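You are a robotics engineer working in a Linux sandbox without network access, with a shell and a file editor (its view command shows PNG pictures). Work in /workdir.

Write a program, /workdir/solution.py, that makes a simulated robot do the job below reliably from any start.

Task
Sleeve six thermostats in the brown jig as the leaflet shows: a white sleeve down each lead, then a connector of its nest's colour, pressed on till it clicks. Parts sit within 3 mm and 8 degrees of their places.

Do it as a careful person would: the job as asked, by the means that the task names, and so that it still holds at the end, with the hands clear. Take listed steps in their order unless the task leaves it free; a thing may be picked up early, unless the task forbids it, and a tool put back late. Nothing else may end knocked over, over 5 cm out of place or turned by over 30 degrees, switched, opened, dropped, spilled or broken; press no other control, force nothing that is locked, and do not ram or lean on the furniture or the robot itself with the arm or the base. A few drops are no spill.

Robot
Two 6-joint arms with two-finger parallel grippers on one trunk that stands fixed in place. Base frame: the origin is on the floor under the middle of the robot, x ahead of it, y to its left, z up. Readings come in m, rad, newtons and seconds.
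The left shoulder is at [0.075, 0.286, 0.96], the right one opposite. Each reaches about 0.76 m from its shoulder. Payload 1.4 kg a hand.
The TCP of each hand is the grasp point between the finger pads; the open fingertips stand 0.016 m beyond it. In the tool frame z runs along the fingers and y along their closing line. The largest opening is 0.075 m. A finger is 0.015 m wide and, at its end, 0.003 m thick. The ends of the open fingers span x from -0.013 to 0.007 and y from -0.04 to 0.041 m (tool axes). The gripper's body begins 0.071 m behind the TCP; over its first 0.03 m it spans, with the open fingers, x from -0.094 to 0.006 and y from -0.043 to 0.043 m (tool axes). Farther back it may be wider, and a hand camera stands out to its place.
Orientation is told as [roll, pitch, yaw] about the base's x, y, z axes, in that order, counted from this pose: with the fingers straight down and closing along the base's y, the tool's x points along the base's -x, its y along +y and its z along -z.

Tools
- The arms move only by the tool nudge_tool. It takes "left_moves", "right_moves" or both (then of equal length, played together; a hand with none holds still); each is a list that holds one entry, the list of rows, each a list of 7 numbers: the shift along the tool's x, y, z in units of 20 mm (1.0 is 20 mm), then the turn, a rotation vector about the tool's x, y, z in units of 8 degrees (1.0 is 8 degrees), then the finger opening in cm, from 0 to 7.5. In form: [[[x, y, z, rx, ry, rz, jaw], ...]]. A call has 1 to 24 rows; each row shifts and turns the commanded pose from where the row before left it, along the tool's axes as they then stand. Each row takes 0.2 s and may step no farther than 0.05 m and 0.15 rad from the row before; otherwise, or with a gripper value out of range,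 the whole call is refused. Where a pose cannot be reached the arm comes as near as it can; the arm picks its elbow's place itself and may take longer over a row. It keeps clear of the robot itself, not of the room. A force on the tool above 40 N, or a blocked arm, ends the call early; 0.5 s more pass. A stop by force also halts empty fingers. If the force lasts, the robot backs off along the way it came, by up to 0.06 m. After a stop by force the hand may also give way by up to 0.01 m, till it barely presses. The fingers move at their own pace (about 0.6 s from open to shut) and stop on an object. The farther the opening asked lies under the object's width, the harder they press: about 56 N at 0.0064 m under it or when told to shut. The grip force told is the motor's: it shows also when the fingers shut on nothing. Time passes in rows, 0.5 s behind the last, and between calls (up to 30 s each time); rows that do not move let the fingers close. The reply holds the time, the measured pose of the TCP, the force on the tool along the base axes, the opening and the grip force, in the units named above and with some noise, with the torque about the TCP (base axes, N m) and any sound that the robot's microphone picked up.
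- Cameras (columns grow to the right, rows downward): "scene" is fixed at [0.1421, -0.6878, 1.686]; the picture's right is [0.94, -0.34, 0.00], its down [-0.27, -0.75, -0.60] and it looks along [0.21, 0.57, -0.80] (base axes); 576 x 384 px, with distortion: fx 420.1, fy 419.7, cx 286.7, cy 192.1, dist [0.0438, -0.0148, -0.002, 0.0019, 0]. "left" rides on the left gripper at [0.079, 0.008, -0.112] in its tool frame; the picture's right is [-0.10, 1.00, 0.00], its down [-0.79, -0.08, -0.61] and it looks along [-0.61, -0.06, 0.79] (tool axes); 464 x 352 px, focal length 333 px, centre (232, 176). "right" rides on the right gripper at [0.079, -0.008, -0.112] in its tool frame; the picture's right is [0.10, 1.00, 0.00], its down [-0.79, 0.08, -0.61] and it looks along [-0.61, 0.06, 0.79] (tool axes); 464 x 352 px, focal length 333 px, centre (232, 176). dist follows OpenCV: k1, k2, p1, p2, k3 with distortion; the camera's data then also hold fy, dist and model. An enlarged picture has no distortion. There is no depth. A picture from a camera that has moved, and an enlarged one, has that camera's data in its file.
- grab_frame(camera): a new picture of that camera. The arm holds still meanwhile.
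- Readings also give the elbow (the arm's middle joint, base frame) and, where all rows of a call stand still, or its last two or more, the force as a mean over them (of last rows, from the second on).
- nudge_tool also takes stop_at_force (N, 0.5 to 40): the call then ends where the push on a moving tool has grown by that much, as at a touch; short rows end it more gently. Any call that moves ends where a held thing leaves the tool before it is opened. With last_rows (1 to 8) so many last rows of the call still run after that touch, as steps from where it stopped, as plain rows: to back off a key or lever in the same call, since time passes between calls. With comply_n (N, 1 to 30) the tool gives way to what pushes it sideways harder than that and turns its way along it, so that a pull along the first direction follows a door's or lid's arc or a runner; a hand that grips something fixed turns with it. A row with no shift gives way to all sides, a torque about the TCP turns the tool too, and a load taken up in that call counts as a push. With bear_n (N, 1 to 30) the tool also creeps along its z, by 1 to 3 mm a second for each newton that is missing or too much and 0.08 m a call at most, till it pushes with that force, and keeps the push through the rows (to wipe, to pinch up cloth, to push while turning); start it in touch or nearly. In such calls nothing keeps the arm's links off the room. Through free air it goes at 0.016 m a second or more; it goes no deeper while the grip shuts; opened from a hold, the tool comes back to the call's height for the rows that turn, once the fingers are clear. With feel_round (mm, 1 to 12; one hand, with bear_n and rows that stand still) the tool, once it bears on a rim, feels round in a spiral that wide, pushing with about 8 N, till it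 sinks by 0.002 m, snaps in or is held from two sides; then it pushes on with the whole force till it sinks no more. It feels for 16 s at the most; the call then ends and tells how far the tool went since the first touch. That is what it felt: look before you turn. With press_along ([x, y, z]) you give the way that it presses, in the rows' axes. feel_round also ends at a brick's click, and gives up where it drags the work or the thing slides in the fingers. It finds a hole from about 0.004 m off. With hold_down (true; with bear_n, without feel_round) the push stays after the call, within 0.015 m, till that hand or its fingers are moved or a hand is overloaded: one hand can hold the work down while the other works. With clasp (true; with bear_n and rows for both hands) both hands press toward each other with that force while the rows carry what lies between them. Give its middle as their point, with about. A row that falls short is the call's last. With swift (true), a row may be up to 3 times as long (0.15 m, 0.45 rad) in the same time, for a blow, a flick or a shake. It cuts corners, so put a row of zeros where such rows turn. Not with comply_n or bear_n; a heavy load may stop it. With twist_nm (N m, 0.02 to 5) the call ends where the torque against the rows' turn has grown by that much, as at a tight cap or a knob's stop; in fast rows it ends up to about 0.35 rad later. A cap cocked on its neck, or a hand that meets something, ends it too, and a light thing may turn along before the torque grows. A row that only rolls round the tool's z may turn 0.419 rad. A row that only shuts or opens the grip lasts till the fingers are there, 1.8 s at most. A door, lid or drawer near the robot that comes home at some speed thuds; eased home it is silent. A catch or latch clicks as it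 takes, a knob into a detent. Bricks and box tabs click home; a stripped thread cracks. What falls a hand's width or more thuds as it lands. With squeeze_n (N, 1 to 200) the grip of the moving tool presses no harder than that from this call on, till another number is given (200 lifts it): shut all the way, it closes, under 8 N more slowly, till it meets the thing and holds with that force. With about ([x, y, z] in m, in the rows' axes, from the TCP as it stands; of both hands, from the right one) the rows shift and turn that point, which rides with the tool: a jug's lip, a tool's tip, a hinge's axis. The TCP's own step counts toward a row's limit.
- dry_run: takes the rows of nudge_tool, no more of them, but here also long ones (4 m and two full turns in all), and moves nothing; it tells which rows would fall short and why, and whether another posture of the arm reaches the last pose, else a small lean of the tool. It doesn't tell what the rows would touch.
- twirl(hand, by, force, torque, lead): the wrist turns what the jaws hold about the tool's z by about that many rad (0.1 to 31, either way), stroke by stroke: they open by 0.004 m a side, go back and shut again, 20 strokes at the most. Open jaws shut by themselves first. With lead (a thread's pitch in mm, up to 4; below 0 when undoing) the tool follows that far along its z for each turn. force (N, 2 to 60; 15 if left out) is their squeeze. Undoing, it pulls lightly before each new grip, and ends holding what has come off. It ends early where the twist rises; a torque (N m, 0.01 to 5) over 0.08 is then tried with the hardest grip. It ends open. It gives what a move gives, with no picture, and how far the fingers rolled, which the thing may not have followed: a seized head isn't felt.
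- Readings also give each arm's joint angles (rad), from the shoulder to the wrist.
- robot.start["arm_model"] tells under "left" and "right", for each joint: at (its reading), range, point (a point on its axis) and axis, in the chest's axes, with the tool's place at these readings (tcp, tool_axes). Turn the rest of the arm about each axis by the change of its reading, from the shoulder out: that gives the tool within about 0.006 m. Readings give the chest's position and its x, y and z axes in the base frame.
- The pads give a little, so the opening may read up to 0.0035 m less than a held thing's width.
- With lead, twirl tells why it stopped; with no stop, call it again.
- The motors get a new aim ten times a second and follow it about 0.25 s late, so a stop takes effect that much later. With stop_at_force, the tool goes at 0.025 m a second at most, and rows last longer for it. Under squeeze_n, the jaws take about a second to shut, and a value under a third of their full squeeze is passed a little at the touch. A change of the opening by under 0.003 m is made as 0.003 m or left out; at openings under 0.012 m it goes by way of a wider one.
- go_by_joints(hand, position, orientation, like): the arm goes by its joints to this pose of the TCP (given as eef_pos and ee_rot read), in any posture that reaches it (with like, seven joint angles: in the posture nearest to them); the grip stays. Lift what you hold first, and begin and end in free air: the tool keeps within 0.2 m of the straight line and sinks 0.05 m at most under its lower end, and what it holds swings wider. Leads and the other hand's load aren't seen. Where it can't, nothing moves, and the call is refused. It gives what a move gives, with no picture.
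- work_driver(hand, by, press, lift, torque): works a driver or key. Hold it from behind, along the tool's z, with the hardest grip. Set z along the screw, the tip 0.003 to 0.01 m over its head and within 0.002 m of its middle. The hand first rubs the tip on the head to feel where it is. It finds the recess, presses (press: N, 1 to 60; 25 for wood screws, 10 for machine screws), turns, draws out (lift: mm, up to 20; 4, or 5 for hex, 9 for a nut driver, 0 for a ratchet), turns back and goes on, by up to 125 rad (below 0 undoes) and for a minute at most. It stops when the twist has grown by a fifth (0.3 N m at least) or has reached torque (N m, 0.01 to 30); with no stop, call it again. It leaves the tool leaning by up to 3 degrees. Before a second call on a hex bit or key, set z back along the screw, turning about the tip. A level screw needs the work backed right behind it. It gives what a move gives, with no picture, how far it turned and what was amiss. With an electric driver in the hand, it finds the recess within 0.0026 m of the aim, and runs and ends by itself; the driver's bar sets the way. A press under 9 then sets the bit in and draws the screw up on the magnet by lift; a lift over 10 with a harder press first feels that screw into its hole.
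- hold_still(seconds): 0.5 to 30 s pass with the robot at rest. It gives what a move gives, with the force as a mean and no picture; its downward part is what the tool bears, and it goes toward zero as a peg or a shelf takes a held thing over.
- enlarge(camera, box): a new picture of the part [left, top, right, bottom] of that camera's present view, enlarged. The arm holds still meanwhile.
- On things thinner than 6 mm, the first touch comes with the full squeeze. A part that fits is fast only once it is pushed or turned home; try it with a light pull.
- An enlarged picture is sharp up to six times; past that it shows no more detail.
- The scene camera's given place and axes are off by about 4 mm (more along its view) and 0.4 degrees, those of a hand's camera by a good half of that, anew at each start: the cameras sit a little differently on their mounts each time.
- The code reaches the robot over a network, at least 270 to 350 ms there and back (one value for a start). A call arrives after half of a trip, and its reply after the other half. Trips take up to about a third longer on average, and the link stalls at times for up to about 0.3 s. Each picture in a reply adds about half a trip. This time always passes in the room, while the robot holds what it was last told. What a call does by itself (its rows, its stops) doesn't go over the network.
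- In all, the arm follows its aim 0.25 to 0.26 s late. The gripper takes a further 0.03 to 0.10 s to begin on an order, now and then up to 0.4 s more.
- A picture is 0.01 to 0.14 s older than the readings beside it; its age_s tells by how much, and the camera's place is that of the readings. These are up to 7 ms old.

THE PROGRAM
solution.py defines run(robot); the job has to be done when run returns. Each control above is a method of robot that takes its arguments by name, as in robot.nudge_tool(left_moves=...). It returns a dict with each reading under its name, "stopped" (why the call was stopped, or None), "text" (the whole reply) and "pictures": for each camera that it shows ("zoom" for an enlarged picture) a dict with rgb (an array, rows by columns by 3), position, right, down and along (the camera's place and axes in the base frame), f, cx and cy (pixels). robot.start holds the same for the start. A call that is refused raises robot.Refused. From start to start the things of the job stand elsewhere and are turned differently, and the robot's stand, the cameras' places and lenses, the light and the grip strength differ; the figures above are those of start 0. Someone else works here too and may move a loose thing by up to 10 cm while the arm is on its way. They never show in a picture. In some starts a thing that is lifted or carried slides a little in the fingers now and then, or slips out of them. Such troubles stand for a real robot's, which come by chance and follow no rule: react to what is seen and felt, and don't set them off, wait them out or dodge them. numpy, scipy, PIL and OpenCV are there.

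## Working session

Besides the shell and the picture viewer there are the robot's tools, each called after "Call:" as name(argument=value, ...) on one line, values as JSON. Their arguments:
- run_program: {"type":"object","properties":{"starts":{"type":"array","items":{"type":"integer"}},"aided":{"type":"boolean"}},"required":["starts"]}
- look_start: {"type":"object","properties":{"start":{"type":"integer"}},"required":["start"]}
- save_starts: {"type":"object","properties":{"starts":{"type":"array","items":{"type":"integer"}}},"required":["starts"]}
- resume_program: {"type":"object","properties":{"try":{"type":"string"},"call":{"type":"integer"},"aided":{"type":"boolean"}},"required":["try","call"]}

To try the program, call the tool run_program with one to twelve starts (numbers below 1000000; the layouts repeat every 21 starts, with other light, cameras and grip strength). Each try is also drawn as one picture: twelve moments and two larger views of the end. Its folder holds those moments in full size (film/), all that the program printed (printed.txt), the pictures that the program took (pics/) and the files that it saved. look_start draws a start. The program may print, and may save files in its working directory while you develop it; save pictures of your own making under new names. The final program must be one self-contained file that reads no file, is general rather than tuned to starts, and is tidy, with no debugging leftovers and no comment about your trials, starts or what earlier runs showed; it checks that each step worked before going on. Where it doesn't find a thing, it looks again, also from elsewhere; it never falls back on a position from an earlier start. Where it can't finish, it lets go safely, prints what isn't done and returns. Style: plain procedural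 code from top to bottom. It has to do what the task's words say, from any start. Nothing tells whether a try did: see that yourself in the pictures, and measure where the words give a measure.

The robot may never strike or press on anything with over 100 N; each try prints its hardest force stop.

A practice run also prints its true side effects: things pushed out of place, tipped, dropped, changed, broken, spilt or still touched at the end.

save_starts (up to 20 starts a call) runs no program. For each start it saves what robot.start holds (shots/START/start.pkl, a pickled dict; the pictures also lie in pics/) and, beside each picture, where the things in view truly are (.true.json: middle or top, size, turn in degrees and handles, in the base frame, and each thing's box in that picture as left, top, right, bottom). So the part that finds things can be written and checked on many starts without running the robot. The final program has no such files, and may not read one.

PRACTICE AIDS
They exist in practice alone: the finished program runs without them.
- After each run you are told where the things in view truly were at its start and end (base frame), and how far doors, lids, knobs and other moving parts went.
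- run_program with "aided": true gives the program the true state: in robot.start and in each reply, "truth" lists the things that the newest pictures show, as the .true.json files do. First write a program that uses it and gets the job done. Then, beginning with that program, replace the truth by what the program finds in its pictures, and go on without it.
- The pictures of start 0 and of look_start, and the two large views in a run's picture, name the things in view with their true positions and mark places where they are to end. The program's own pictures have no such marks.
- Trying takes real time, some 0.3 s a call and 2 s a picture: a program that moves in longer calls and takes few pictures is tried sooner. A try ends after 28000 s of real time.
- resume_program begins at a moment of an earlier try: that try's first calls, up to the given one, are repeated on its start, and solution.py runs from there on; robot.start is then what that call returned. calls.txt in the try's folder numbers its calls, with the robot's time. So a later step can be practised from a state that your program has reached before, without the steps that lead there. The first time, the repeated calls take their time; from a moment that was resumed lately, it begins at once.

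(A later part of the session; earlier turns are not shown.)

Call:
run_program(starts=[8401,8402,8405,8407,8409,8412,8414,8416,8417,8418,8419,8404])

```text
start 8401: the program ran to its end; ended at 2402 s after 1418 calls; force stops 0; side effects: none; picture: runs/055_start8401/film.png
truly, at the start (base frame, m): stiff-lead thermostat middle [0.777, 0.181, 0.787], turned 100.0 degrees; short sleeve middle [0.537, -0.263, 0.777], turned -90.0 degrees; stiff-lead thermostat middle [0.583, 0.187, 0.787], turned -8.0 degrees; short sleeve middle [0.537, -0.305, 0.777], turned -90.0 degrees; stiff-lead thermostat middle [0.556, 0.108, 0.787], turned 105.0 degrees; short sleeve middle [0.537, -0.347, 0.777], turned -90.0 degrees; stiff-lead thermostat middle [0.539, -0.15, 0.787], turned 79.0 degrees; short sleeve middle [0.581, -0.263, 0.777], turned -90.0 degrees; stiff-lead thermostat middle [0.628, 0.13, 0.787], turned -2.0 degrees; short sleeve middle [0.581, -0.305, 0.777], turned -90.0 degrees; stiff-lead thermostat middle [0.589, -0.04, 0.787], turned 15.0 degrees; short sleeve middle [0.581, -0.347, 0.777], turned -90.0 degrees; red connector middle [0.42, -0.44, 0.745], turned 118.0 degrees; blue connector middle [0.564, -0.083, 0.745], turned 14.0 degrees; yellow connector middle [0.488, -0.114, 0.755], turned 142.0 degrees; blue connector middle [0.457, -0.235, 0.744], turned 95.0 degrees
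truly, at the end (base frame, m): stiff-lead thermostat middle [0.485, -0.122, 0.796], turned -90.0 degrees; short sleeve middle [0.485, 0.071, 0.791], turned -99.0 degrees; stiff-lead thermostat middle [0.486, 0.021, 0.796], turned -90.0 degrees; short sleeve middle [0.484, -0.026, 0.791], turned -82.0 degrees; stiff-lead thermostat middle [0.486, 0.07, 0.796], turned -90.0 degrees; short sleeve middle [0.485, -0.123, 0.791], turned -71.0 degrees; stiff-lead thermostat middle [0.485, -0.075, 0.796], turned -90.0 degrees; short sleeve middle [0.486, 0.021, 0.791], turned -62.0 degrees; stiff-lead thermostat middle [0.484, -0.026, 0.796], turned -90.0 degrees; short sleeve middle [0.485, -0.075, 0.791], turned -107.0 degrees; stiff-lead thermostat middle [0.486, -0.17, 0.796], turned -90.0 degrees; short sleeve middle [0.485, -0.171, 0.791], turned -44.0 degrees; red connector middle [0.485, 0.07, 0.845], turned 154.0 degrees; blue connector middle [0.485, 0.022, 0.845], turned -171.0 degrees; yellow connector middle [0.486, -0.17, 0.845], turned 80.0 degrees; blue connector middle [0.485, -0.075, 0.845], turned 178.0 degrees
cpu 239 nests [3, 3, 3, 3, 3, 3] good 18 troubles 0 lost 0 amiss 0 clock 2402 aside 6

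start 8402: the program ran to its end; ended at 2405 s after 1394 calls; force stops 0; side effects: none; picture: runs/055_start8402/film.png
truly, at the start (base frame, m): stiff-lead thermostat middle [0.469, 0.213, 0.787], turned -51.0 degrees; short sleeve middle [0.537, -0.213, 0.777], turned -90.0 degrees; stiff-lead thermostat middle [0.554, 0.103, 0.787], turned 153.0 degrees; short sleeve middle [0.537, -0.255, 0.777], turned -90.0 degrees; stiff-lead thermostat middle [0.558, -0.068, 0.787], turned 0.0 degrees; short sleeve middle [0.537, -0.297, 0.777], turned -90.0 degrees; stiff-lead thermostat middle [0.588, 0.231, 0.787], turned -131.0 degrees; short sleeve middle [0.581, -0.213, 0.777], turned -90.0 degrees; stiff-lead thermostat middle [0.4, 0.379, 0.787], turned 1.0 degrees; short sleeve middle [0.581, -0.255, 0.777], turned -90.0 degrees; stiff-lead thermostat middle [0.357, 0.28, 0.787], turned 65.0 degrees; short sleeve middle [0.581, -0.297, 0.777], turned -90.0 degrees; red connector middle [0.401, -0.012, 0.745], turned 156.0 degrees; blue connector middle [0.457, -0.028, 0.759], turned 146.0 degrees; yellow connector middle [0.425, 0.018, 0.745], turned 133.0 degrees; blue connector middle [0.628, -0.265, 0.745], turned 72.0 degrees
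truly, at the end (base frame, m): stiff-lead thermostat middle [0.484, 0.121, 0.796], turned -90.0 degrees; stiff-lead thermostat middle [0.485, 0.025, 0.796], turned -90.0 degrees; stiff-lead thermostat middle [0.486, -0.12, 0.796], turned -90.0 degrees; short sleeve middle [0.485, -0.071, 0.791], turned -111.0 degrees; stiff-lead thermostat middle [0.486, -0.024, 0.796], turned -90.0 degrees; stiff-lead thermostat middle [0.485, -0.071, 0.796], turned -90.0 degrees; short sleeve middle [0.486, -0.025, 0.791], turned -96.0 degrees; stiff-lead thermostat middle [0.485, 0.072, 0.796], turned -90.0 degrees; short sleeve middle [0.485, -0.119, 0.791], turned -35.0 degrees; red connector middle [0.485, -0.071, 0.845], turned 164.0 degrees; blue connector middle [0.485, 0.072, 0.845], turned 156.0 degrees; yellow connector middle [0.485, 0.025, 0.845], turned 173.0 degrees; blue connector middle [0.485, -0.024, 0.845], turned 148.0 degrees; red connector middle [0.484, 0.121, 0.845], turned -172.0 degrees; yellow connector middle [0.485, -0.12, 0.845], turned 164.0 degrees; ceramic spacer middle [0.455, 0.466, 0.767], turned -90.0 degrees
cpu 236 nests [3, 3, 3, 3, 3, 3] good 18 troubles 5 lost 0 amiss 0 clock 2405 aside 3

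start 8405: the program ran to its end; ended at 2465 s after 1514 calls; force stops 0; side effects: none; picture: runs/055_start8405/film.png
truly, at the start (base frame, m): stiff-lead thermostat middle [0.478, 0.196, 0.787], turned 159.0 degrees; stiff-lead thermostat middle [0.632, 0.036, 0.787], turned 178.0 degrees; short sleeve middle [0.537, -0.355, 0.777], turned -90.0 degrees; stiff-lead thermostat middle [0.585, 0.182, 0.787], turned 124.0 degrees; short sleeve middle [0.537, -0.397, 0.777], turned -90.0 degrees; stiff-lead thermostat middle [0.432, -0.044, 0.787], turned -168.0 degrees; short sleeve middle [0.581, -0.313, 0.777], turned -90.0 degrees; stiff-lead thermostat middle [0.693, 0.233, 0.787], turned -1.0 degrees; short sleeve middle [0.581, -0.355, 0.777], turned -90.0 degrees; stiff-lead thermostat middle [0.402, 0.019, 0.787], turned -120.0 degrees; short sleeve middle [0.581, -0.397, 0.777], turned -90.0 degrees; red connector middle [0.486, -0.074, 0.753], turned -153.0 degrees; blue connector middle [0.368, -0.329, 0.745], turned 162.0 degrees; yellow connector middle [0.508, -0.117, 0.759], turned 48.0 degrees; red connector middle [0.373, -0.223, 0.745], turned -81.0 degrees; yellow connector middle [0.423, -0.244, 0.745], turned -45.0 degrees
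truly, at the end (base frame, m): stiff-lead thermostat middle [0.485, -0.029, 0.796], turned -90.0 degrees; short sleeve middle [0.486, 0.02, 0.791], turned -57.0 degrees; stiff-lead thermostat middle [0.484, -0.123, 0.796], turned -90.0 degrees; short sleeve middle [0.486, -0.077, 0.791], turned -111.0 degrees; stiff-lead thermostat middle [0.485, -0.221, 0.796], turned -90.0 degrees; short sleeve middle [0.484, -0.172, 0.791], turned -68.0 degrees; stiff-lead thermostat middle [0.486, 0.021, 0.796], turned -90.0 degrees; short sleeve middle [0.485, -0.029, 0.791], turned -54.0 degrees; stiff-lead thermostat middle [0.485, -0.173, 0.796], turned -90.0 degrees; short sleeve middle [0.484, -0.123, 0.791], turned -96.0 degrees; stiff-lead thermostat middle [0.486, -0.077, 0.796], turned -90.0 degrees; short sleeve middle [0.484, -0.221, 0.791], turned -97.0 degrees; red connector middle [0.485, -0.173, 0.845], turned 174.0 degrees; yellow connector middle [0.484, -0.22, 0.845], turned 133.0 degrees; blue connector middle [0.485, -0.028, 0.845], turned -169.0 degrees; red connector middle [0.485, 0.021, 0.845], turned 171.0 degrees
cpu 239 nests [3, 3, 3, 3, 3, 3] good 18 troubles 1 lost 0 amiss 0 clock 2465 aside 6

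start 8407: the program ran to its end; ended at 2555 s after 1496 calls; force stops 0; side effects: none; picture: runs/055_start8407/film.png
truly, at the start (base frame, m): stiff-lead thermostat middle [0.29, -0.164, 0.787], turned 11.0 degrees; short sleeve middle [0.264, -0.495, 0.777], turned -135.0 degrees; stiff-lead thermostat middle [0.537, -0.147, 0.787], turned 94.0 degrees; short sleeve middle [0.235, -0.525, 0.777], turned -135.0 degrees; stiff-lead thermostat middle [0.456, -0.055, 0.787], turned 6.0 degrees; short sleeve middle [0.205, -0.554, 0.777], turned -135.0 degrees; stiff-lead thermostat middle [0.583, -0.271, 0.787], turned 112.0 degrees; short sleeve middle [0.296, -0.526, 0.777], turned -135.0 degrees; stiff-lead thermostat middle [0.64, -0.006, 0.787], turned 114.0 degrees; short sleeve middle [0.266, -0.556, 0.777], turned -135.0 degrees; stiff-lead thermostat middle [0.516, 0.013, 0.787], turned 106.0 degrees; short sleeve middle [0.236, -0.585, 0.777], turned -135.0 degrees; red connector middle [0.434, -0.234, 0.759], turned -176.0 degrees; yellow connector middle [0.389, -0.37, 0.745], turned -105.0 degrees; blue connector middle [0.219, -0.298, 0.745], turned 141.0 degrees; red connector middle [0.462, -0.418, 0.745], turned 27.0 degrees
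truly, at the end (base frame, m): stiff-lead thermostat middle [0.429, -0.257, 0.796], turned -135.0 degrees; short sleeve middle [0.463, -0.223, 0.791], turned -68.0 degrees; stiff-lead thermostat middle [0.464, -0.222, 0.796], turned -135.0 degrees; short sleeve middle [0.395, -0.291, 0.791], turned -153.0 degrees; stiff-lead thermostat middle [0.327, -0.359, 0.796], turned -135.0 degrees; short sleeve middle [0.327, -0.359, 0.791], turned -159.0 degrees; stiff-lead thermostat middle [0.395, -0.29, 0.796], turned -135.0 degrees; short sleeve middle [0.429, -0.257, 0.791], turned -141.0 degrees; stiff-lead thermostat middle [0.293, -0.393, 0.796], turned -135.0 degrees; short sleeve middle [0.361, -0.324, 0.791], turned -153.0 degrees; stiff-lead thermostat middle [0.361, -0.324, 0.796], turned -135.0 degrees; short sleeve middle [0.293, -0.393, 0.791], turned 175.0 degrees; red connector middle [0.463, -0.222, 0.845], turned 133.0 degrees; blue connector middle [0.361, -0.324, 0.845], turned 120.0 degrees; yellow connector middle [0.395, -0.29, 0.845], turned 144.0 degrees; blue connector middle [0.428, -0.257, 0.845], turned 166.0 degrees
cpu 275 nests [3, 3, 3, 3, 3, 3] good 18 troubles 5 lost 2 amiss 1 clock 2555 aside 5

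start 8409: the program ran to its end; ended at 2266 s after 1343 calls; force stops 0; side effects: none; picture: runs/055_start8409/film.png
truly, at the start (base frame, m): stiff-lead thermostat middle [0.615, 0.074, 0.787], turned 51.0 degrees; short sleeve middle [0.537, -0.163, 0.777], turned -90.0 degrees; stiff-lead thermostat middle [0.297, 0.27, 0.787], turned 110.0 degrees; short sleeve middle [0.537, -0.205, 0.777], turned -90.0 degrees; stiff-lead thermostat middle [0.357, 0.251, 0.787], turned -29.0 degrees; short sleeve middle [0.537, -0.247, 0.777], turned -90.0 degrees; stiff-lead thermostat middle [0.449, 0.357, 0.787], turned -147.0 degrees; short sleeve middle [0.581, -0.163, 0.777], turned -90.0 degrees; stiff-lead thermostat middle [0.636, 0.307, 0.787], turned -2.0 degrees; short sleeve middle [0.581, -0.205, 0.777], turned -90.0 degrees; stiff-lead thermostat middle [0.551, 0.224, 0.787], turned 9.0 degrees; short sleeve middle [0.581, -0.247, 0.777], turned -90.0 degrees; red connector middle [0.521, -0.116, 0.745], turned 24.0 degrees; blue connector middle [0.488, -0.314, 0.745], turned 81.0 degrees; yellow connector middle [0.554, -0.128, 0.745], turned 167.0 degrees; blue connector middle [0.561, -0.289, 0.745], turned -74.0 degrees
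truly, at the end (base frame, m): stiff-lead thermostat middle [0.485, -0.022, 0.796], turned -90.0 degrees; short sleeve middle [0.485, 0.171, 0.791], turned -127.0 degrees; stiff-lead thermostat middle [0.485, 0.026, 0.796], turned -90.0 degrees; short sleeve middle [0.486, 0.075, 0.791], turned -154.0 degrees; stiff-lead thermostat middle [0.485, 0.171, 0.796], turned -90.0 degrees; short sleeve middle [0.485, -0.023, 0.791], turned -74.0 degrees; stiff-lead thermostat middle [0.485, -0.071, 0.796], turned -90.0 degrees; short sleeve middle [0.485, 0.122, 0.791], turned -73.0 degrees; stiff-lead thermostat middle [0.485, 0.122, 0.796], turned -90.0 degrees; short sleeve middle [0.485, 0.026, 0.791], turned -62.0 degrees; stiff-lead thermostat middle [0.486, 0.075, 0.796], turned -90.0 degrees; short sleeve middle [0.485, -0.07, 0.791], turned -67.0 degrees; red connector middle [0.485, -0.022, 0.845], turned -159.0 degrees; blue connector middle [0.485, 0.122, 0.845], turned 180.0 degrees; yellow connector middle [0.485, 0.074, 0.845], turned 178.0 degrees; blue connector middle [0.485, 0.026, 0.845], turned 155.0 degrees
cpu 233 nests [3, 3, 3, 3, 3, 3] good 18 troubles 0 lost 0 amiss 0 clock 2266 aside 2

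start 8412: the program ran to its end; ended at 2975 s after 1769 calls; force stops 0; side effects: none; picture: runs/055_start8412/film.png
truly, at the start (base frame, m): stiff-lead thermostat middle [0.307, 0.108, 0.787], turned -115.0 degrees; short sleeve middle [0.537, -0.163, 0.777], turned -90.0 degrees; stiff-lead thermostat middle [0.408, 0.174, 0.787], turned 16.0 degrees; stiff-lead thermostat middle [0.571, 0.04, 0.787], turned 90.0 degrees; stiff-lead thermostat middle [0.637, 0.113, 0.787], turned 116.0 degrees; short sleeve middle [0.581, -0.163, 0.777], turned -90.0 degrees; stiff-lead thermostat middle [0.654, 0.402, 0.787], turned -85.0 degrees; short sleeve middle [0.581, -0.205, 0.777], turned -90.0 degrees; stiff-lead thermostat middle [0.532, 0.328, 0.787], turned 8.0 degrees; short sleeve middle [0.581, -0.247, 0.777], turned -90.0 degrees; red connector middle [0.58, -0.13, 0.745], turned -127.0 degrees; blue connector middle [0.468, -0.074, 0.758], turned -25.0 degrees; yellow connector middle [0.582, -0.304, 0.745], turned -152.0 degrees; blue connector middle [0.582, -0.051, 0.745], turned 49.0 degrees; red connector middle [0.46, 0.04, 0.759], turned 154.0 degrees; yellow connector middle [0.38, 0.05, 0.745], turned -92.0 degrees
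truly, at the end (base frame, m): stiff-lead thermostat middle [0.486, -0.022, 0.796], turned -90.0 degrees; short sleeve middle [0.485, 0.17, 0.791], turned -116.0 degrees; stiff-lead thermostat middle [0.486, 0.026, 0.796], turned -90.0 degrees; short sleeve middle [0.485, 0.074, 0.791], turned -102.0 degrees; stiff-lead thermostat middle [0.485, 0.171, 0.796], turned -90.0 degrees; short sleeve middle [0.486, -0.022, 0.791], turned -90.0 degrees; stiff-lead thermostat middle [0.485, 0.122, 0.796], turned -90.0 degrees; short sleeve middle [0.485, 0.122, 0.791], turned -72.0 degrees; stiff-lead thermostat middle [0.485, 0.074, 0.796], turned -90.0 degrees; short sleeve middle [0.486, 0.027, 0.791], turned -68.0 degrees; stiff-lead thermostat middle [0.486, -0.07, 0.796], turned -90.0 degrees; short sleeve middle [0.485, -0.071, 0.791], turned -48.0 degrees; red connector middle [0.485, 0.171, 0.845], turned 104.0 degrees; blue connector middle [0.486, 0.026, 0.845], turned -172.0 degrees; yellow connector middle [0.485, -0.07, 0.845], turned 148.0 degrees; blue connector middle [0.485, 0.122, 0.845], turned -90.0 degrees
cpu 296 nests [3, 3, 3, 3, 3, 3] good 18 troubles 12 lost 0 amiss 0 clock 2975 aside 8

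start 8414: the program ran to its end; ended at 2424 s after 1449 calls; force stops 0; side effects: none; picture: runs/055_start8414/film.png
truly, at the start (base frame, m): stiff-lead thermostat middle [0.578, -0.1, 0.787], turned -34.0 degrees; short sleeve middle [0.537, -0.263, 0.777], turned -90.0 degrees; stiff-lead thermostat middle [0.615, -0.008, 0.787], turned 172.0 degrees; short sleeve middle [0.537, -0.305, 0.777], turned -90.0 degrees; stiff-lead thermostat middle [0.35, 0.064, 0.787], turned -9.0 degrees; short sleeve middle [0.537, -0.347, 0.777], turned -90.0 degrees; stiff-lead thermostat middle [0.633, 0.115, 0.787], turned 166.0 degrees; short sleeve middle [0.581, -0.263, 0.777], turned -90.0 degrees; stiff-lead thermostat middle [0.395, 0.249, 0.787], turned 60.0 degrees; short sleeve middle [0.581, -0.305, 0.777], turned -90.0 degrees; stiff-lead thermostat middle [0.543, 0.173, 0.787], turned 176.0 degrees; short sleeve middle [0.581, -0.347, 0.777], turned -90.0 degrees; red connector middle [0.441, -0.235, 0.745], turned 178.0 degrees; blue connector middle [0.642, -0.111, 0.745], turned -59.0 degrees; yellow connector middle [0.624, -0.134, 0.745], turned -3.0 degrees; blue connector middle [0.535, -0.029, 0.745], turned 57.0 degrees
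truly, at the end (base frame, m): stiff-lead thermostat middle [0.486, -0.026, 0.796], turned -90.0 degrees; short sleeve middle [0.486, 0.069, 0.791], turned -102.0 degrees; stiff-lead thermostat middle [0.485, -0.073, 0.796], turned -90.0 degrees; short sleeve middle [0.486, -0.026, 0.791], turned -86.0 degrees; stiff-lead thermostat middle [0.485, -0.17, 0.796], turned -90.0 degrees; short sleeve middle [0.485, -0.123, 0.791], turned -80.0 degrees; stiff-lead thermostat middle [0.485, 0.021, 0.796], turned -90.0 degrees; short sleeve middle [0.485, 0.021, 0.791], turned -89.0 degrees; stiff-lead thermostat middle [0.485, -0.122, 0.796], turned -90.0 degrees; short sleeve middle [0.485, -0.073, 0.791], turned -64.0 degrees; stiff-lead thermostat middle [0.486, 0.07, 0.796], turned -90.0 degrees; short sleeve middle [0.484, -0.17, 0.791], turned -64.0 degrees; red connector middle [0.485, -0.122, 0.845], turned 147.0 degrees; blue connector middle [0.485, -0.074, 0.845], turned 91.0 degrees; yellow connector middle [0.485, -0.026, 0.845], turned 156.0 degrees; blue connector middle [0.485, 0.022, 0.845], turned -172.0 degrees
cpu 244 nests [3, 3, 3, 3, 3, 3] good 18 troubles 0 lost 0 amiss 0 clock 2424 aside 6

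start 8416: the program ran to its end; ended at 2291 s after 1361 calls; force stops 0; side effects: none; picture: runs/055_start8416/film.png
truly, at the start (base frame, m): stiff-lead thermostat middle [0.57, 0.049, 0.787], turned -11.0 degrees; short sleeve middle [0.537, -0.313, 0.777], turned -90.0 degrees; stiff-lead thermostat middle [0.456, 0.201, 0.787], turned 62.0 degrees; short sleeve middle [0.537, -0.355, 0.777], turned -90.0 degrees; stiff-lead thermostat middle [0.541, 0.169, 0.787], turned -140.0 degrees; short sleeve middle [0.537, -0.397, 0.777], turned -90.0 degrees; stiff-lead thermostat middle [0.518, 0.267, 0.787], turned 97.0 degrees; short sleeve middle [0.581, -0.313, 0.777], turned -90.0 degrees; stiff-lead thermostat middle [0.544, 0.115, 0.787], turned 40.0 degrees; short sleeve middle [0.581, -0.355, 0.777], turned -90.0 degrees; stiff-lead thermostat middle [0.361, 0.015, 0.787], turned -40.0 degrees; short sleeve middle [0.581, -0.397, 0.777], turned -90.0 degrees; blue connector middle [0.355, -0.155, 0.745], turned 125.0 degrees; yellow connector middle [0.394, -0.409, 0.745], turned 59.0 degrees; blue connector middle [0.44, -0.07, 0.745], turned 56.0 degrees; red connector middle [0.523, -0.185, 0.744], turned -83.0 degrees
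truly, at the end (base frame, m): stiff-lead thermostat middle [0.486, 0.02, 0.796], turned -90.0 degrees; short sleeve middle [0.486, 0.02, 0.791], turned -70.0 degrees; stiff-lead thermostat middle [0.486, -0.172, 0.796], turned -90.0 degrees; short sleeve middle [0.485, -0.076, 0.791], turned -68.0 degrees; stiff-lead thermostat middle [0.486, -0.028, 0.796], turned -90.0 degrees; short sleeve middle [0.485, -0.173, 0.791], turned -79.0 degrees; stiff-lead thermostat middle [0.485, -0.124, 0.796], turned -90.0 degrees; short sleeve middle [0.486, -0.028, 0.791], turned -97.0 degrees; stiff-lead thermostat middle [0.486, -0.076, 0.796], turned -90.0 degrees; short sleeve middle [0.486, -0.124, 0.791], turned -82.0 degrees; stiff-lead thermostat middle [0.485, -0.219, 0.796], turned -90.0 degrees; short sleeve middle [0.485, -0.219, 0.791], turned -77.0 degrees; red connector middle [0.486, -0.172, 0.846], turned 166.0 degrees; blue connector middle [0.485, -0.124, 0.845], turned 157.0 degrees; yellow connector middle [0.485, -0.219, 0.845], turned 148.0 degrees; blue connector middle [0.485, -0.028, 0.845], turned -156.0 degrees
cpu 234 nests [3, 3, 3, 3, 3, 3] good 18 troubles 0 lost 0 amiss 0 clock 2291 aside 4

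start 8417: the program ran to its end; ended at 2248 s after 1361 calls; force stops 0; side effects: none; picture: runs/055_start8417/film.png
truly, at the start (base frame, m): stiff-lead thermostat middle [0.452, -0.355, 0.787], turned -80.0 degrees; short sleeve middle [0.3, -0.46, 0.777], turned -135.0 degrees; stiff-lead thermostat middle [0.725, -0.207, 0.787], turned -111.0 degrees; short sleeve middle [0.27, -0.489, 0.777], turned -135.0 degrees; stiff-lead thermostat middle [0.354, -0.1, 0.787], turned 120.0 degrees; short sleeve middle [0.24, -0.519, 0.777], turned -135.0 degrees; stiff-lead thermostat middle [0.603, -0.139, 0.787], turned 138.0 degrees; short sleeve middle [0.331, -0.491, 0.777], turned -135.0 degrees; stiff-lead thermostat middle [0.486, -0.026, 0.787], turned -86.0 degrees; short sleeve middle [0.301, -0.52, 0.777], turned -135.0 degrees; stiff-lead thermostat middle [0.549, -0.056, 0.787], turned 155.0 degrees; short sleeve middle [0.272, -0.55, 0.777], turned -135.0 degrees; red connector middle [0.316, -0.278, 0.745], turned 17.0 degrees; yellow connector middle [0.524, -0.34, 0.745], turned -2.0 degrees; blue connector middle [0.353, -0.265, 0.745], turned -41.0 degrees; red connector middle [0.363, -0.46, 0.745], turned -156.0 degrees
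truly, at the end (base frame, m): stiff-lead thermostat middle [0.498, -0.188, 0.796], turned -135.0 degrees; short sleeve middle [0.498, -0.188, 0.791], turned -120.0 degrees; stiff-lead thermostat middle [0.397, -0.289, 0.796], turned -135.0 degrees; short sleeve middle [0.43, -0.255, 0.791], turned -154.0 degrees; stiff-lead thermostat middle [0.465, -0.222, 0.796], turned -135.0 degrees; short sleeve middle [0.362, -0.324, 0.791], turned -158.0 degrees; stiff-lead thermostat middle [0.43, -0.256, 0.796], turned -135.0 degrees; short sleeve middle [0.464, -0.222, 0.791], turned -157.0 degrees; stiff-lead thermostat middle [0.329, -0.356, 0.796], turned -135.0 degrees; short sleeve middle [0.398, -0.289, 0.791], turned -161.0 degrees; stiff-lead thermostat middle [0.362, -0.323, 0.796], turned -135.0 degrees; short sleeve middle [0.328, -0.356, 0.791], turned -175.0 degrees; red connector middle [0.498, -0.187, 0.845], turned 135.0 degrees; blue connector middle [0.465, -0.222, 0.845], turned 147.0 degrees; yellow connector middle [0.43, -0.256, 0.845], turned 134.0 degrees; blue connector middle [0.397, -0.289, 0.845], turned 127.0 degrees
cpu 261 nests [3, 3, 3, 3, 3, 3] good 18 troubles 6 lost 0 amiss 0 clock 2248 aside 4

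start 8418: the program ran to its end; ended at 2673 s after 1592 calls; force stops 0; side effects: none; picture: runs/055_start8418/film.png
truly, at the start (base frame, m): stiff-lead thermostat middle [0.394, 0.068, 0.787], turned 154.0 degrees; short sleeve middle [0.537, -0.163, 0.777], turned -90.0 degrees; stiff-lead thermostat middle [0.574, 0.168, 0.787], turned -68.0 degrees; short sleeve middle [0.537, -0.205, 0.777], turned -90.0 degrees; stiff-lead thermostat middle [0.534, 0.282, 0.787], turned 21.0 degrees; short sleeve middle [0.537, -0.247, 0.777], turned -90.0 degrees; stiff-lead thermostat middle [0.279, 0.168, 0.787], turned -65.0 degrees; short sleeve middle [0.581, -0.163, 0.777], turned -90.0 degrees; stiff-lead thermostat middle [0.693, 0.373, 0.787], turned -117.0 degrees; short sleeve middle [0.581, -0.205, 0.777], turned -90.0 degrees; stiff-lead thermostat middle [0.529, 0.35, 0.787], turned 134.0 degrees; short sleeve middle [0.581, -0.247, 0.777], turned -90.0 degrees; red connector middle [0.36, -0.156, 0.745], turned 148.0 degrees; blue connector middle [0.377, -0.214, 0.745], turned -135.0 degrees; yellow connector middle [0.439, -0.277, 0.745], turned 176.0 degrees; blue connector middle [0.607, 0.055, 0.745], turned 47.0 degrees
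truly, at the end (base frame, m): stiff-lead thermostat middle [0.486, 0.17, 0.796], turned -90.0 degrees; short sleeve middle [0.486, 0.17, 0.791], turned -80.0 degrees; stiff-lead thermostat middle [0.485, 0.073, 0.796], turned -90.0 degrees; short sleeve middle [0.485, 0.073, 0.791], turned -143.0 degrees; stiff-lead thermostat middle [0.484, -0.07, 0.796], turned -90.0 degrees; short sleeve middle [0.485, -0.022, 0.791], turned -71.0 degrees; stiff-lead thermostat middle [0.485, -0.021, 0.796], turned -90.0 degrees; short sleeve middle [0.486, 0.122, 0.791], turned -87.0 degrees; stiff-lead thermostat middle [0.486, 0.123, 0.796], turned -90.0 degrees; short sleeve middle [0.486, 0.025, 0.791], turned -57.0 degrees; stiff-lead thermostat middle [0.486, 0.026, 0.796], turned -90.0 degrees; short sleeve middle [0.484, -0.07, 0.791], turned -65.0 degrees; red connector middle [0.485, -0.022, 0.845], turned 146.0 degrees; blue connector middle [0.485, 0.026, 0.845], turned 155.0 degrees; yellow connector middle [0.485, -0.07, 0.845], turned -177.0 degrees; blue connector middle [0.485, 0.123, 0.845], turned -149.0 degrees
cpu 279 nests [3, 3, 3, 3, 3, 3] good 18 troubles 2 lost 0 amiss 0 clock 2673 aside 5

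start 8419: the program ran to its end; ended at 2559 s after 1530 calls; force stops 0; side effects: none; picture: runs/055_start8419/film.png
truly, at the start (base frame, m): stiff-lead thermostat middle [0.434, 0.179, 0.787], turned -177.0 degrees; short sleeve middle [0.537, -0.213, 0.777], turned -90.0 degrees; stiff-lead thermostat middle [0.367, 0.225, 0.787], turned -89.0 degrees; short sleeve middle [0.537, -0.255, 0.777], turned -90.0 degrees; stiff-lead thermostat middle [0.358, -0.046, 0.787], turned -176.0 degrees; short sleeve middle [0.537, -0.297, 0.777], turned -90.0 degrees; stiff-lead thermostat middle [0.372, 0.031, 0.787], turned -82.0 degrees; short sleeve middle [0.581, -0.213, 0.777], turned -90.0 degrees; stiff-lead thermostat middle [0.417, 0.073, 0.787], turned -93.0 degrees; short sleeve middle [0.581, -0.255, 0.777], turned -90.0 degrees; stiff-lead thermostat middle [0.663, 0.287, 0.787], turned 33.0 degrees; short sleeve middle [0.581, -0.297, 0.777], turned -90.0 degrees; red connector middle [0.547, -0.168, 0.745], turned 144.0 degrees; blue connector middle [0.573, 0.054, 0.745], turned 117.0 degrees; yellow connector middle [0.558, -0.39, 0.745], turned 139.0 degrees; blue connector middle [0.483, -0.073, 0.753], turned 1.0 degrees
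truly, at the end (base frame, m): stiff-lead thermostat middle [0.486, 0.119, 0.796], turned -90.0 degrees; short sleeve middle [0.485, 0.119, 0.791], turned -88.0 degrees; stiff-lead thermostat middle [0.485, 0.071, 0.796], turned -90.0 degrees; short sleeve middle [0.485, 0.072, 0.791], turned -101.0 degrees; stiff-lead thermostat middle [0.486, -0.072, 0.796], turned -90.0 degrees; short sleeve middle [0.485, -0.023, 0.791], turned -67.0 degrees; stiff-lead thermostat middle [0.485, -0.12, 0.796], turned -90.0 degrees; short sleeve middle [0.485, -0.12, 0.791], turned -131.0 degrees; stiff-lead thermostat middle [0.486, 0.025, 0.796], turned -90.0 degrees; short sleeve middle [0.485, 0.024, 0.791], turned -62.0 degrees; stiff-lead thermostat middle [0.485, -0.024, 0.796], turned -89.0 degrees; short sleeve middle [0.485, -0.071, 0.791], turned -64.0 degrees; red connector middle [0.485, 0.119, 0.845], turned 129.0 degrees; blue connector middle [0.485, 0.072, 0.845], turned -146.0 degrees; yellow connector middle [0.485, -0.12, 0.845], turned 174.0 degrees; blue connector middle [0.485, -0.023, 0.845], turned -89.0 degrees
cpu 259 nests [3, 3, 3, 3, 3, 3] good 18 troubles 3 lost 0 amiss 0 clock 2559 aside 7

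start 8404: the program ran to its end; ended at 2152 s after 1282 calls; force stops 0; side effects: none; picture: runs/055_start8404/film.png
truly, at the start (base frame, m): stiff-lead thermostat middle [0.536, 0.358, 0.787], turned 132.0 degrees; stiff-lead thermostat middle [0.522, 0.188, 0.787], turned 20.0 degrees; short sleeve middle [0.537, -0.255, 0.777], turned -90.0 degrees; stiff-lead thermostat middle [0.65, 0.205, 0.787], turned -178.0 degrees; short sleeve middle [0.537, -0.297, 0.777], turned -90.0 degrees; stiff-lead thermostat middle [0.418, -0.081, 0.787], turned 47.0 degrees; short sleeve middle [0.581, -0.213, 0.777], turned -90.0 degrees; stiff-lead thermostat middle [0.518, 0.285, 0.787], turned 154.0 degrees; short sleeve middle [0.581, -0.255, 0.777], turned -90.0 degrees; stiff-lead thermostat middle [0.392, 0.077, 0.787], turned 114.0 degrees; short sleeve middle [0.581, -0.297, 0.777], turned -90.0 degrees; red connector middle [0.438, 0.087, 0.745], turned -16.0 degrees; blue connector middle [0.601, -0.149, 0.745], turned -14.0 degrees; yellow connector middle [0.534, -0.352, 0.745], turned -65.0 degrees; blue connector middle [0.4, -0.286, 0.745], turned 24.0 degrees; red connector middle [0.512, -0.387, 0.745], turned -101.0 degrees
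truly, at the end (base frame, m): stiff-lead thermostat middle [0.486, -0.072, 0.796], turned -90.0 degrees; short sleeve middle [0.485, 0.12, 0.791], turned -84.0 degrees; stiff-lead thermostat middle [0.485, 0.121, 0.796], turned -90.0 degrees; short sleeve middle [0.485, 0.023, 0.791], turned -74.0 degrees; stiff-lead thermostat middle [0.486, 0.072, 0.796], turned -90.0 degrees; short sleeve middle [0.485, -0.072, 0.791], turned -98.0 degrees; stiff-lead thermostat middle [0.485, -0.121, 0.796], turned -90.0 degrees; short sleeve middle [0.485, 0.072, 0.791], turned -101.0 degrees; stiff-lead thermostat middle [0.486, -0.024, 0.796], turned -90.0 degrees; short sleeve middle [0.486, -0.024, 0.791], turned -104.0 degrees; stiff-lead thermostat middle [0.485, 0.023, 0.796], turned -90.0 degrees; short sleeve middle [0.485, -0.121, 0.791], turned -52.0 degrees; red connector middle [0.485, 0.12, 0.845], turned -132.0 degrees; blue connector middle [0.485, -0.024, 0.845], turned -114.0 degrees; yellow connector middle [0.485, -0.12, 0.845], turned 167.0 degrees; blue connector middle [0.485, 0.072, 0.845], turned -165.0 degrees
cpu 232 nests [3, 3, 3, 3, 3, 3] good 18 troubles 0 lost 0 amiss 0 clock 2152 aside 3
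```

```bash
cd /workdir && for d in runs/055_*; do echo "== $d"; grep -E "TROUBLE|LOST|AMISS|SEARCH|STRAY|STOPPED|thud|PRESS AGAIN|mount" $d/log.txt | cut -c1-170; done; cat t59.py | head -20
```

```text
== runs/055_start8401
   4.4 mount right [-1.78 -1.8   0.78] [ 0.06 -0.71 -0.06  0.73]
  13.6 mount left [ 0.06 -1.98 -0.58] [-0.02 -0.21  0.02  0.2 ]
== runs/055_start8402
   4.1 mount right [-0.51 -1.3  -0.57] [ 0.   -0.01 -0.    0.01]
  12.7 mount left [-0.9   1.2   1.03] [-0.01 -0.11  0.01  0.11]
 845.7 TROUBLE in fit: the sleeve did not go onto the lead
1916.8 TROUBLE: a connector is no longer where it was
1919.5 TROUBLE: a connector does not show where it should
1942.7 TROUBLE: the connector is not between the fingers
2164.3 TROUBLE: a connector is no longer where it was
2164.3 SEARCH connector
== runs/055_start8404
   4.0 mount right [-5.41 -0.4   2.1 ] [ 0.02 -0.23 -0.02  0.24]
  12.7 mount left [ 1.67 -0.21 -3.77] [ 0.    0.04 -0.   -0.04]
== runs/055_start8405
   4.0 mount right [ 3.5   1.16 -0.99] [-0.02  0.29  0.02 -0.29]
  12.6 mount left [1.26 0.93 0.24] [-0.02 -0.24  0.02  0.23]
1196.0 TROUBLE in fit: the sleeve did not go onto the lead
== runs/055_start8407
   3.9 mount right [-0.73 -2.3   0.63] [-0.01  0.14  0.01 -0.15]
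  13.1 mount left [-0.8  -1.23  1.99] [ 0.04  0.42 -0.04 -0.41]
  74.4 SEARCH connector
 851.3    TEXT nudge_tool ['heard: thud', 'stopped in row 7 (right hand): the held thing left the tool; the commanded pose is now the measured one']
 853.5 STOPPED right stopped in row 7 (right hand): the held thing left the tool; the commanded pose is now the measured one [0.7 0.7 1.3]
 853.5 TROUBLE: a part slipped out of the right hand
 853.5 LOST thermostat [526.01 -40.09 797.43]
 861.8 TROUBLE: a thermostat does not show where it should
 867.6 TROUBLE: a thermostat does not show where it should
 867.6 SEARCH thermostat
2090.5    TEXT nudge_tool ['heard: thud', 'stopped in row 2 (right hand): the held thing left the tool; the commanded pose is now the measured one']
2091.7 STOPPED right stopped in row 2 (right hand): the held thing left the tool; the commanded pose is now the measured one [-0.6 -0.4  1.1]
2091.7 TROUBLE in fit: a part slipped out of the right hand
2091.7 TROUBLE: a part slipped out of the right hand
2091.7 LOST over its nest connector [ 289.56 -385.43  844.67]
2112.2 AMISS connector 5 [None, None, None]
== runs/055_start8409
   3.8 mount right [ 0.03 -1.55  1.45] [-0.    0.02  0.   -0.02]
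  12.3 mount left [-1.08  0.68  1.04] [-0.01 -0.11  0.01  0.11]
== runs/055_start8412
   4.0 mount right [1.07 1.44 1.08] [-0.01  0.11  0.01 -0.11]
  12.7 mount left [-0.05  0.07 -0.23] [-0.02 -0.26  0.02  0.25]
 327.5 TROUBLE: the connector lies otherwise than was thought
2274.1 TROUBLE in fit: the end of the connector does not show
2304.6 TROUBLE in fit: the end of the connector does not show
2321.9 TROUBLE in fit: the end of the connector does not show
2339.7 TROUBLE in fit: the end of the connector does not show
2342.5 TROUBLE: the connector could not be fitted
2663.7 TROUBLE in fit: the end of the connector does not show
2706.3 TROUBLE in fit: the cameras do not agree on where the connector is
2722.6 TROUBLE in fit: the end of the connector does not show
2760.1 TROUBLE in fit: the cameras do not agree on where the connector is
2761.6 TROUBLE: the connector could not be fitted
2871.4 TROUBLE in fit: the end of the connector does not show
== runs/055_start8414
   4.4 mount right [-1.03  0.83 -0.29] [-0.03  0.38  0.03 -0.39]
  13.5 mount left [2.64 0.9  0.6 ] [-0.01 -0.16  0.01  0.16]
== runs/055_start8416
   4.2 mount right [-3.4  -1.35  3.16] [-0.03  0.3   0.03 -0.31]
  13.0 mount left [ 5.06 -2.51 -3.84] [ 0.04  0.46 -0.04 -0.45]
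== runs/055_start8417
   3.8 mount right [-0.46 -1.51  1.59] [-0.    0.02  0.   -0.02]
  12.0 mount left [ 2.24  2.6  -1.34] [ 0.04  0.49 -0.04 -0.48]
  76.1 SEARCH connector
1217.0 TROUBLE in fit: the end of the sleeve does not show
1760.2 TROUBLE: no free way for the left arm
1768.5 TROUBLE: no free way for the left arm
1773.6 TROUBLE: no free way for the left arm
1778.7 TROUBLE: no free way for the left arm
1778.7 TROUBLE: the right hand cannot look there
== runs/055_start8418
   4.0 mount right [ 3.85  0.64 -2.03] [-0.05  0.62  0.05 -0.64]
  12.4 mount left [ 3.85 -0.72 -0.93] [ 0.02  0.21 -0.02 -0.21]
  74.8 SEARCH connector
 678.5 TROUBLE in fit: the thermostat did not go into its nest
1372.2 TROUBLE in fit: the sleeve did not go onto the lead
2271.2 SEARCH connector
== runs/055_start8419
   4.2 mount right [ 3.9   0.04 -5.58] [ 0.06 -0.7  -0.06  0.72]
  13.1 mount left [ 0.66  1.02 -3.37] [ 0.02  0.23 -0.02 -0.22]
 106.0 TROUBLE: the connector lies otherwise than was thought
1276.1 TROUBLE in fit: the sleeve did not go onto the lead
1307.6 TROUBLE in fit: the sleeve did not go onto the lead
import glob,re,numpy as np
np.set_printoptions(precision=2,suppress=True,linewidth=200)
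num=lambda s:np.array([float(x) for x in re.findall(r'-?\d+\.?\d*',s)])
rows=[];S=[]
for d in sorted(glob.glob('runs/05[02]_*')+glob.glob('runs/048_*')):
    sh={};side=None;T={'left':[],'right':[]};Z={'left':[],'right':[]}
    for l in open(d+'/log.txt'):
        if ' mount ' in l: s=l.split()[2];v=num(l.split('[')[1]);sh[s]=v
        if ' TAKE ' in l: side='left' if ' left ' in l else 'right'
        if '  touch ' in l: T[side].append(num(l.split('[')[1])[2])
        if '  size ' in l: Z[side].append(num(l.split('size')[1])[0])
    for s in sh:
        S.append(sh[s])
        if len(T[s])>3:
            used=np.linalg.norm(sh[s])<=9
            rows.append((sh[s]@[-0.52,0,0.85],used,np.median(T[s]),np.std(T[s]),np.median(Z[s]) if Z[s] else np.nan,len(T[s])))
            print(d[5:],s,np.array(rows[-1],float))
R=np.array(rows,float);print('mean shift',np.mean(S,0),np.std(S,0))
k=R[:,1]>0
print('touch',R[k,2].mean(),R[k,2].std(),'slope',np.polyfit(R[k,0],R[k,2],1),'size',np.nanmean(R[k,4]))
```

View /workdir/runs/055_start8412/film.png

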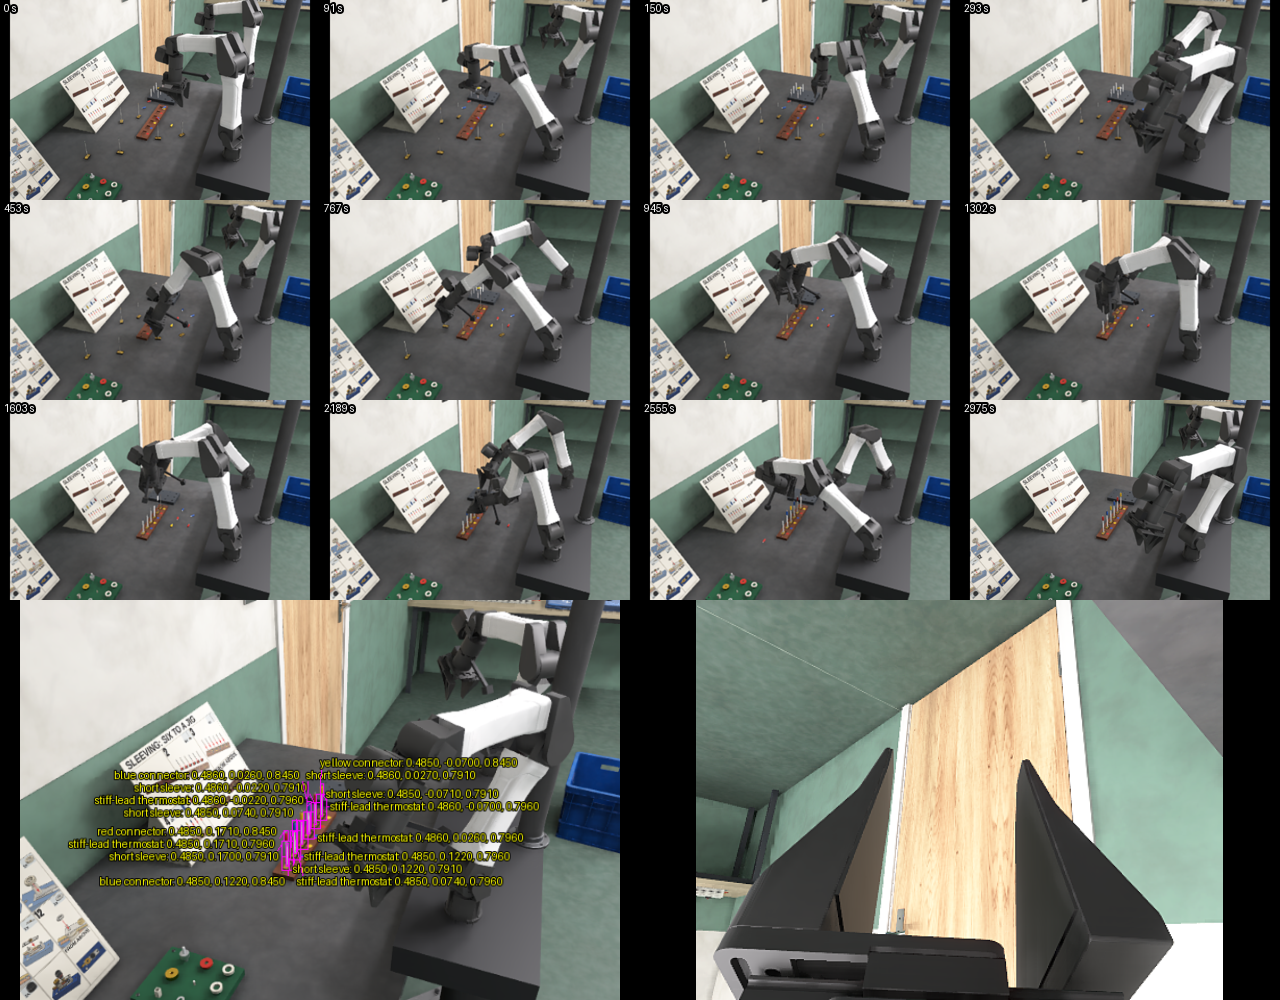

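```bash
cd /workdir && awk '$1>2215 && $1<2345' runs/055_start8412/log.txt | grep -v "lower\|TEXT" | cut -c1-150 | head -70; echo ......;  awk '$1>2620 && $1<2900' runs/055_start8412/log.txt | grep -E "TAKE|FIT|over|TROUBLE|ASIDE|foot" | cut -c1-150 | head -70
```

```text
2220.5   either [288] connector [0.89 0.92] [0.89 1.07]
2220.5 examined connector red [298.44  16.84 744.5 ] -91.09 -0.0 0.92
2220.5 TAKE connector red left cost 0.0 pitch -15.0 grip [13.01 -0.   18.86] 20.0
2220.5   hover 7.0
2229.8   either [289] connector [0.92 0.89] [1.07 0.89]
2229.8   size 1.93 0.93
2229.8   line up 289 [-1.08  0.9  -0.18] 0.92
2242.0   touch [0.05 0.2  0.92]
2245.1 shut connector 7.9
2247.5   held 290 [-0.24  0.2  -0.03] 0.9
2247.5 FIT connector 0 0.0 74.93
2270.3       sleeved [1.06 0.79] [1.03 0.89]
2270.3     lead 292 1.06 0.79
2270.3       end 2.5 0.28 0.75
2270.3       sleeved [-6.05  0.84] [-6.48  0.56]
2270.3     lead 291 -6.05 0.84
2270.3       end 2.5 -3.13 0.3
2270.3       end 1.2 -5.62 0.47
2270.3   over 291 part 6.06 -5.56 0.0 0.84
2270.3   over 292 part -1.21 -0.39 0.28 0.84
2270.3   foot [ 5.77  2.1  10.66] [-0.23  0.26]
2274.1       sleeved [0.89 0.69] [1.45 0.68]
2274.1     lead 293 0.89 0.69
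2274.1       end 2.5 -0.17 0.55
2274.1   over 293 part -3.76 4.04 0.0 0.42
2274.1 TROUBLE in fit: the end of the connector does not show
2276.6 FIT connector 0 1.0 74.93
2285.6       sleeved [-2.32  0.79] [-2.54  0.9 ]
2285.6     lead 296 -2.32 0.79
2285.6       end 2.5 0.12 0.76
2285.6       sleeved [0.71 0.74] [1.31 0.66]
2285.6     lead 295 0.71 0.74
2285.6       end 2.5 -0.28 0.7
2285.6   over 295 part -0.95 -0.04 0.0 0.82
2285.6   over 296 part 0.15 -0.82 -2.71 0.82
2285.6   foot [-0.32 -2.95 14.35] [ 0.79 -1.87]
2292.2       sleeved [-5.01  0.86] [-5.35  0.54]
2292.2     lead 297 -5.01 0.86
2292.2       end 2.5 -1.06 0.36
2292.2       end 1.2 -3.5 0.48
2292.2   over 297 part 3.18 -2.41 0.0 0.5
2292.2   over 298 part -0.03 0.22 1.16 0.86
2292.2   foot [1.73 4.19 2.65] [-0.58  0.19]
2298.4       sleeved [0.96 0.74] [1.55 0.65]
2298.4     lead 299 0.96 0.74
2298.4       end 2.5 -0.47 0.64
2298.4   over 299 part -3.49 1.63 0.0 0.83
2298.4   over 300 part -0.09 1.02 1.21 0.86
2298.4   foot [-0.73 -3.65  6.75] [-0.17  0.33]
2304.6       sleeved [-5.93  0.86] [-6.28  0.57]
2304.6     lead 301 -5.93 0.86
2304.6       end 2.5 -3.29 0.33
2304.6       end 1.2 -2.26 0.49
2304.6   over 301 part 3.8 -1.48 0.0 0.49
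2304.6 TROUBLE in fit: the end of the connector does not show
2307.3 FIT connector 0 2.0 74.93
2315.6       sleeved [-0.58  0.67] [-0.71  0.91]
2315.6     lead 304 -0.58 0.67
2315.6       end 2.5 -0.36 0.73
2315.6       sleeved [-6.05  0.74] [-6.52  0.52]
2315.6     lead 303 -6.05 0.74
2315.6       end 2.5 2.73 0.3
2315.6       end 1.2 2.49 0.48
2315.6   over 303 part 5.8 2.8 0.0 0.83
2315.6   over 304 part -0.6 -2.47 1.14 0.75
2315.6   foot [ 3.76  5.27 12.37] [0.33 0.36]
2321.9       sleeved [1.07 0.72] [1.3  0.64]
2321.9     lead 305 1.07 0.72
2321.9       end 2.5 -0.51 0.64
2321.9   over 305 part -2.75 0.88 0.0 0.42
......
2631.4 FIT connector 0 0.0 74.53
2650.9   over 339 part 3.17 -0.16 0.0 0.86
2650.9   over 340 part 0.39 -0.9 -0.33 0.85
2650.9   foot [ 3.88  0.55 14.9 ] [-0.64  0.14]
2657.4   over 341 part 2.55 -4.24 0.0 0.81
2657.4   over 342 part -0.02 -0.68 -0.21 0.84
2657.4   foot [2.96 1.38 1.4 ] [-0.43  0.12]
2663.7   over 343 part -3.52 -4.39 0.0 0.4
2663.7 TROUBLE in fit: the end of the connector does not show
2665.9 FIT connector 0 1.0 74.53
2676.4   over 345 part -1.15 -0.78 0.0 0.87
2676.4   over 346 part 0.19 -1.49 1.37 0.81
2676.4   foot [-2.22 -2.29 13.16] [0.1  0.39]
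2682.7   over 347 part 2.34 -3.63 0.0 0.86
2682.7   over 348 part 0.4 0.25 -0.66 0.86
2682.7   foot [1.4  3.09 1.3 ] [-0.03  0.06]
2688.9   over 349 part 2.03 1.96 0.0 0.87
2688.9   over 350 part 0.3 1.97 -0.81 0.87
2688.9   foot [1.02 2.27 5.49] [-0.18 -0.14]
2695.1   over 351 part -4.0 0.73 0.0 0.75
2695.1   over 352 part -0.24 0.36 0.46 0.87
2695.1   foot [-1.83 -4.85  5.01] [-0.19 -0.15]
2701.3   over 353 part 1.69 -3.74 0.0 0.86
2701.3   over 354 part 0.23 -0.12 0.11 0.87
2701.3   foot [0.59 3.59 1.1 ] [-0.09 -0.22]
2706.3 TROUBLE in fit: the cameras do not agree on where the connector is
2707.9 FIT connector 0 2.0 74.53
2716.2   over 355 part 5.66 0.34 0.0 0.87
2716.2   over 356 part -0.29 -2.82 3.04 0.75
2716.2   foot [3.73 2.97 9.94] [-0.74  1.95]
2722.6   over 357 part -2.87 2.15 0.0 0.47
2722.6 TROUBLE in fit: the end of the connector does not show
2725.2 FIT connector 0 3.0 74.53
2733.6   over 359 part -1.12 -0.51 0.0 0.86
2733.6   over 360 part -0.82 -0.86 0.29 0.86
2733.6   foot [-1.9  -2.34 11.93] [ 0.3  -0.55]
2736.1   over 361 part 2.78 4.0 0.0 0.54
2736.1   over 362 part 0.03 -0.06 0.36 0.86
2736.1   foot [3.11 0.74 6.13] [ 0.21 -0.26]
2742.4   over 363 part -2.59 -1.15 0.0 0.8
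2742.4   over 364 part -0.27 -2.12 -0.06 0.87
2742.4   foot [-1.75 -0.41  2.56] [ 0.14 -0.16]
2748.9   over 365 part 2.87 0.87 0.0 0.55
2748.9   over 366 part -0.28 -0.6 0.35 0.87
2748.9   foot [3.2  0.69 4.89] [-0.09 -0.23]
2753.9   over 367 part -3.16 -0.15 0.0 0.81
2753.9   over 368 part 0.12 -1.17 0.28 0.87
2753.9   foot [-3.5  -0.44  3.73] [ 0.16 -0.15]
2760.1 TROUBLE in fit: the cameras do not agree on where the connector is
2761.6 TROUBLE: the connector could not be fitted
2761.6 ASIDE connector [555.35 235.62 747.5 ]
2812.4 TAKE connector red left cost 0.0 pitch -15.0 grip [-13.01   0.    18.86] 20.0
2812.4   hover 7.0
2841.7 FIT connector 0 0.0 74.59
2864.8   over 375 part 4.48 2.04 0.0 0.82
2864.8   over 376 part -0.2 -1.48 -0.22 0.85
2864.8   foot [ 4.85  2.47 14.32] [-0.33 -0.18]
2871.4   over 377 part -2.73 -0.86 0.0 0.4
2871.4 TROUBLE in fit: the end of the connector does not show
2874.1 FIT connector 0 1.0 74.59
2883.2   over 379 part -0.79 -0.88 0.0 0.85
2883.2   over 380 part 0.36 -1.66 -0.43 0.84
2883.2   foot [-0.45 -1.02 13.4 ] [-0.2   0.04]
2889.5   over 381 part -0.39 0.34 0.0 0.86
2889.5   over 382 part -0.02 -0.19 -0.16 0.87
2889.5   foot [-0.81 -0.44  3.87] [0.32 0.05]
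```

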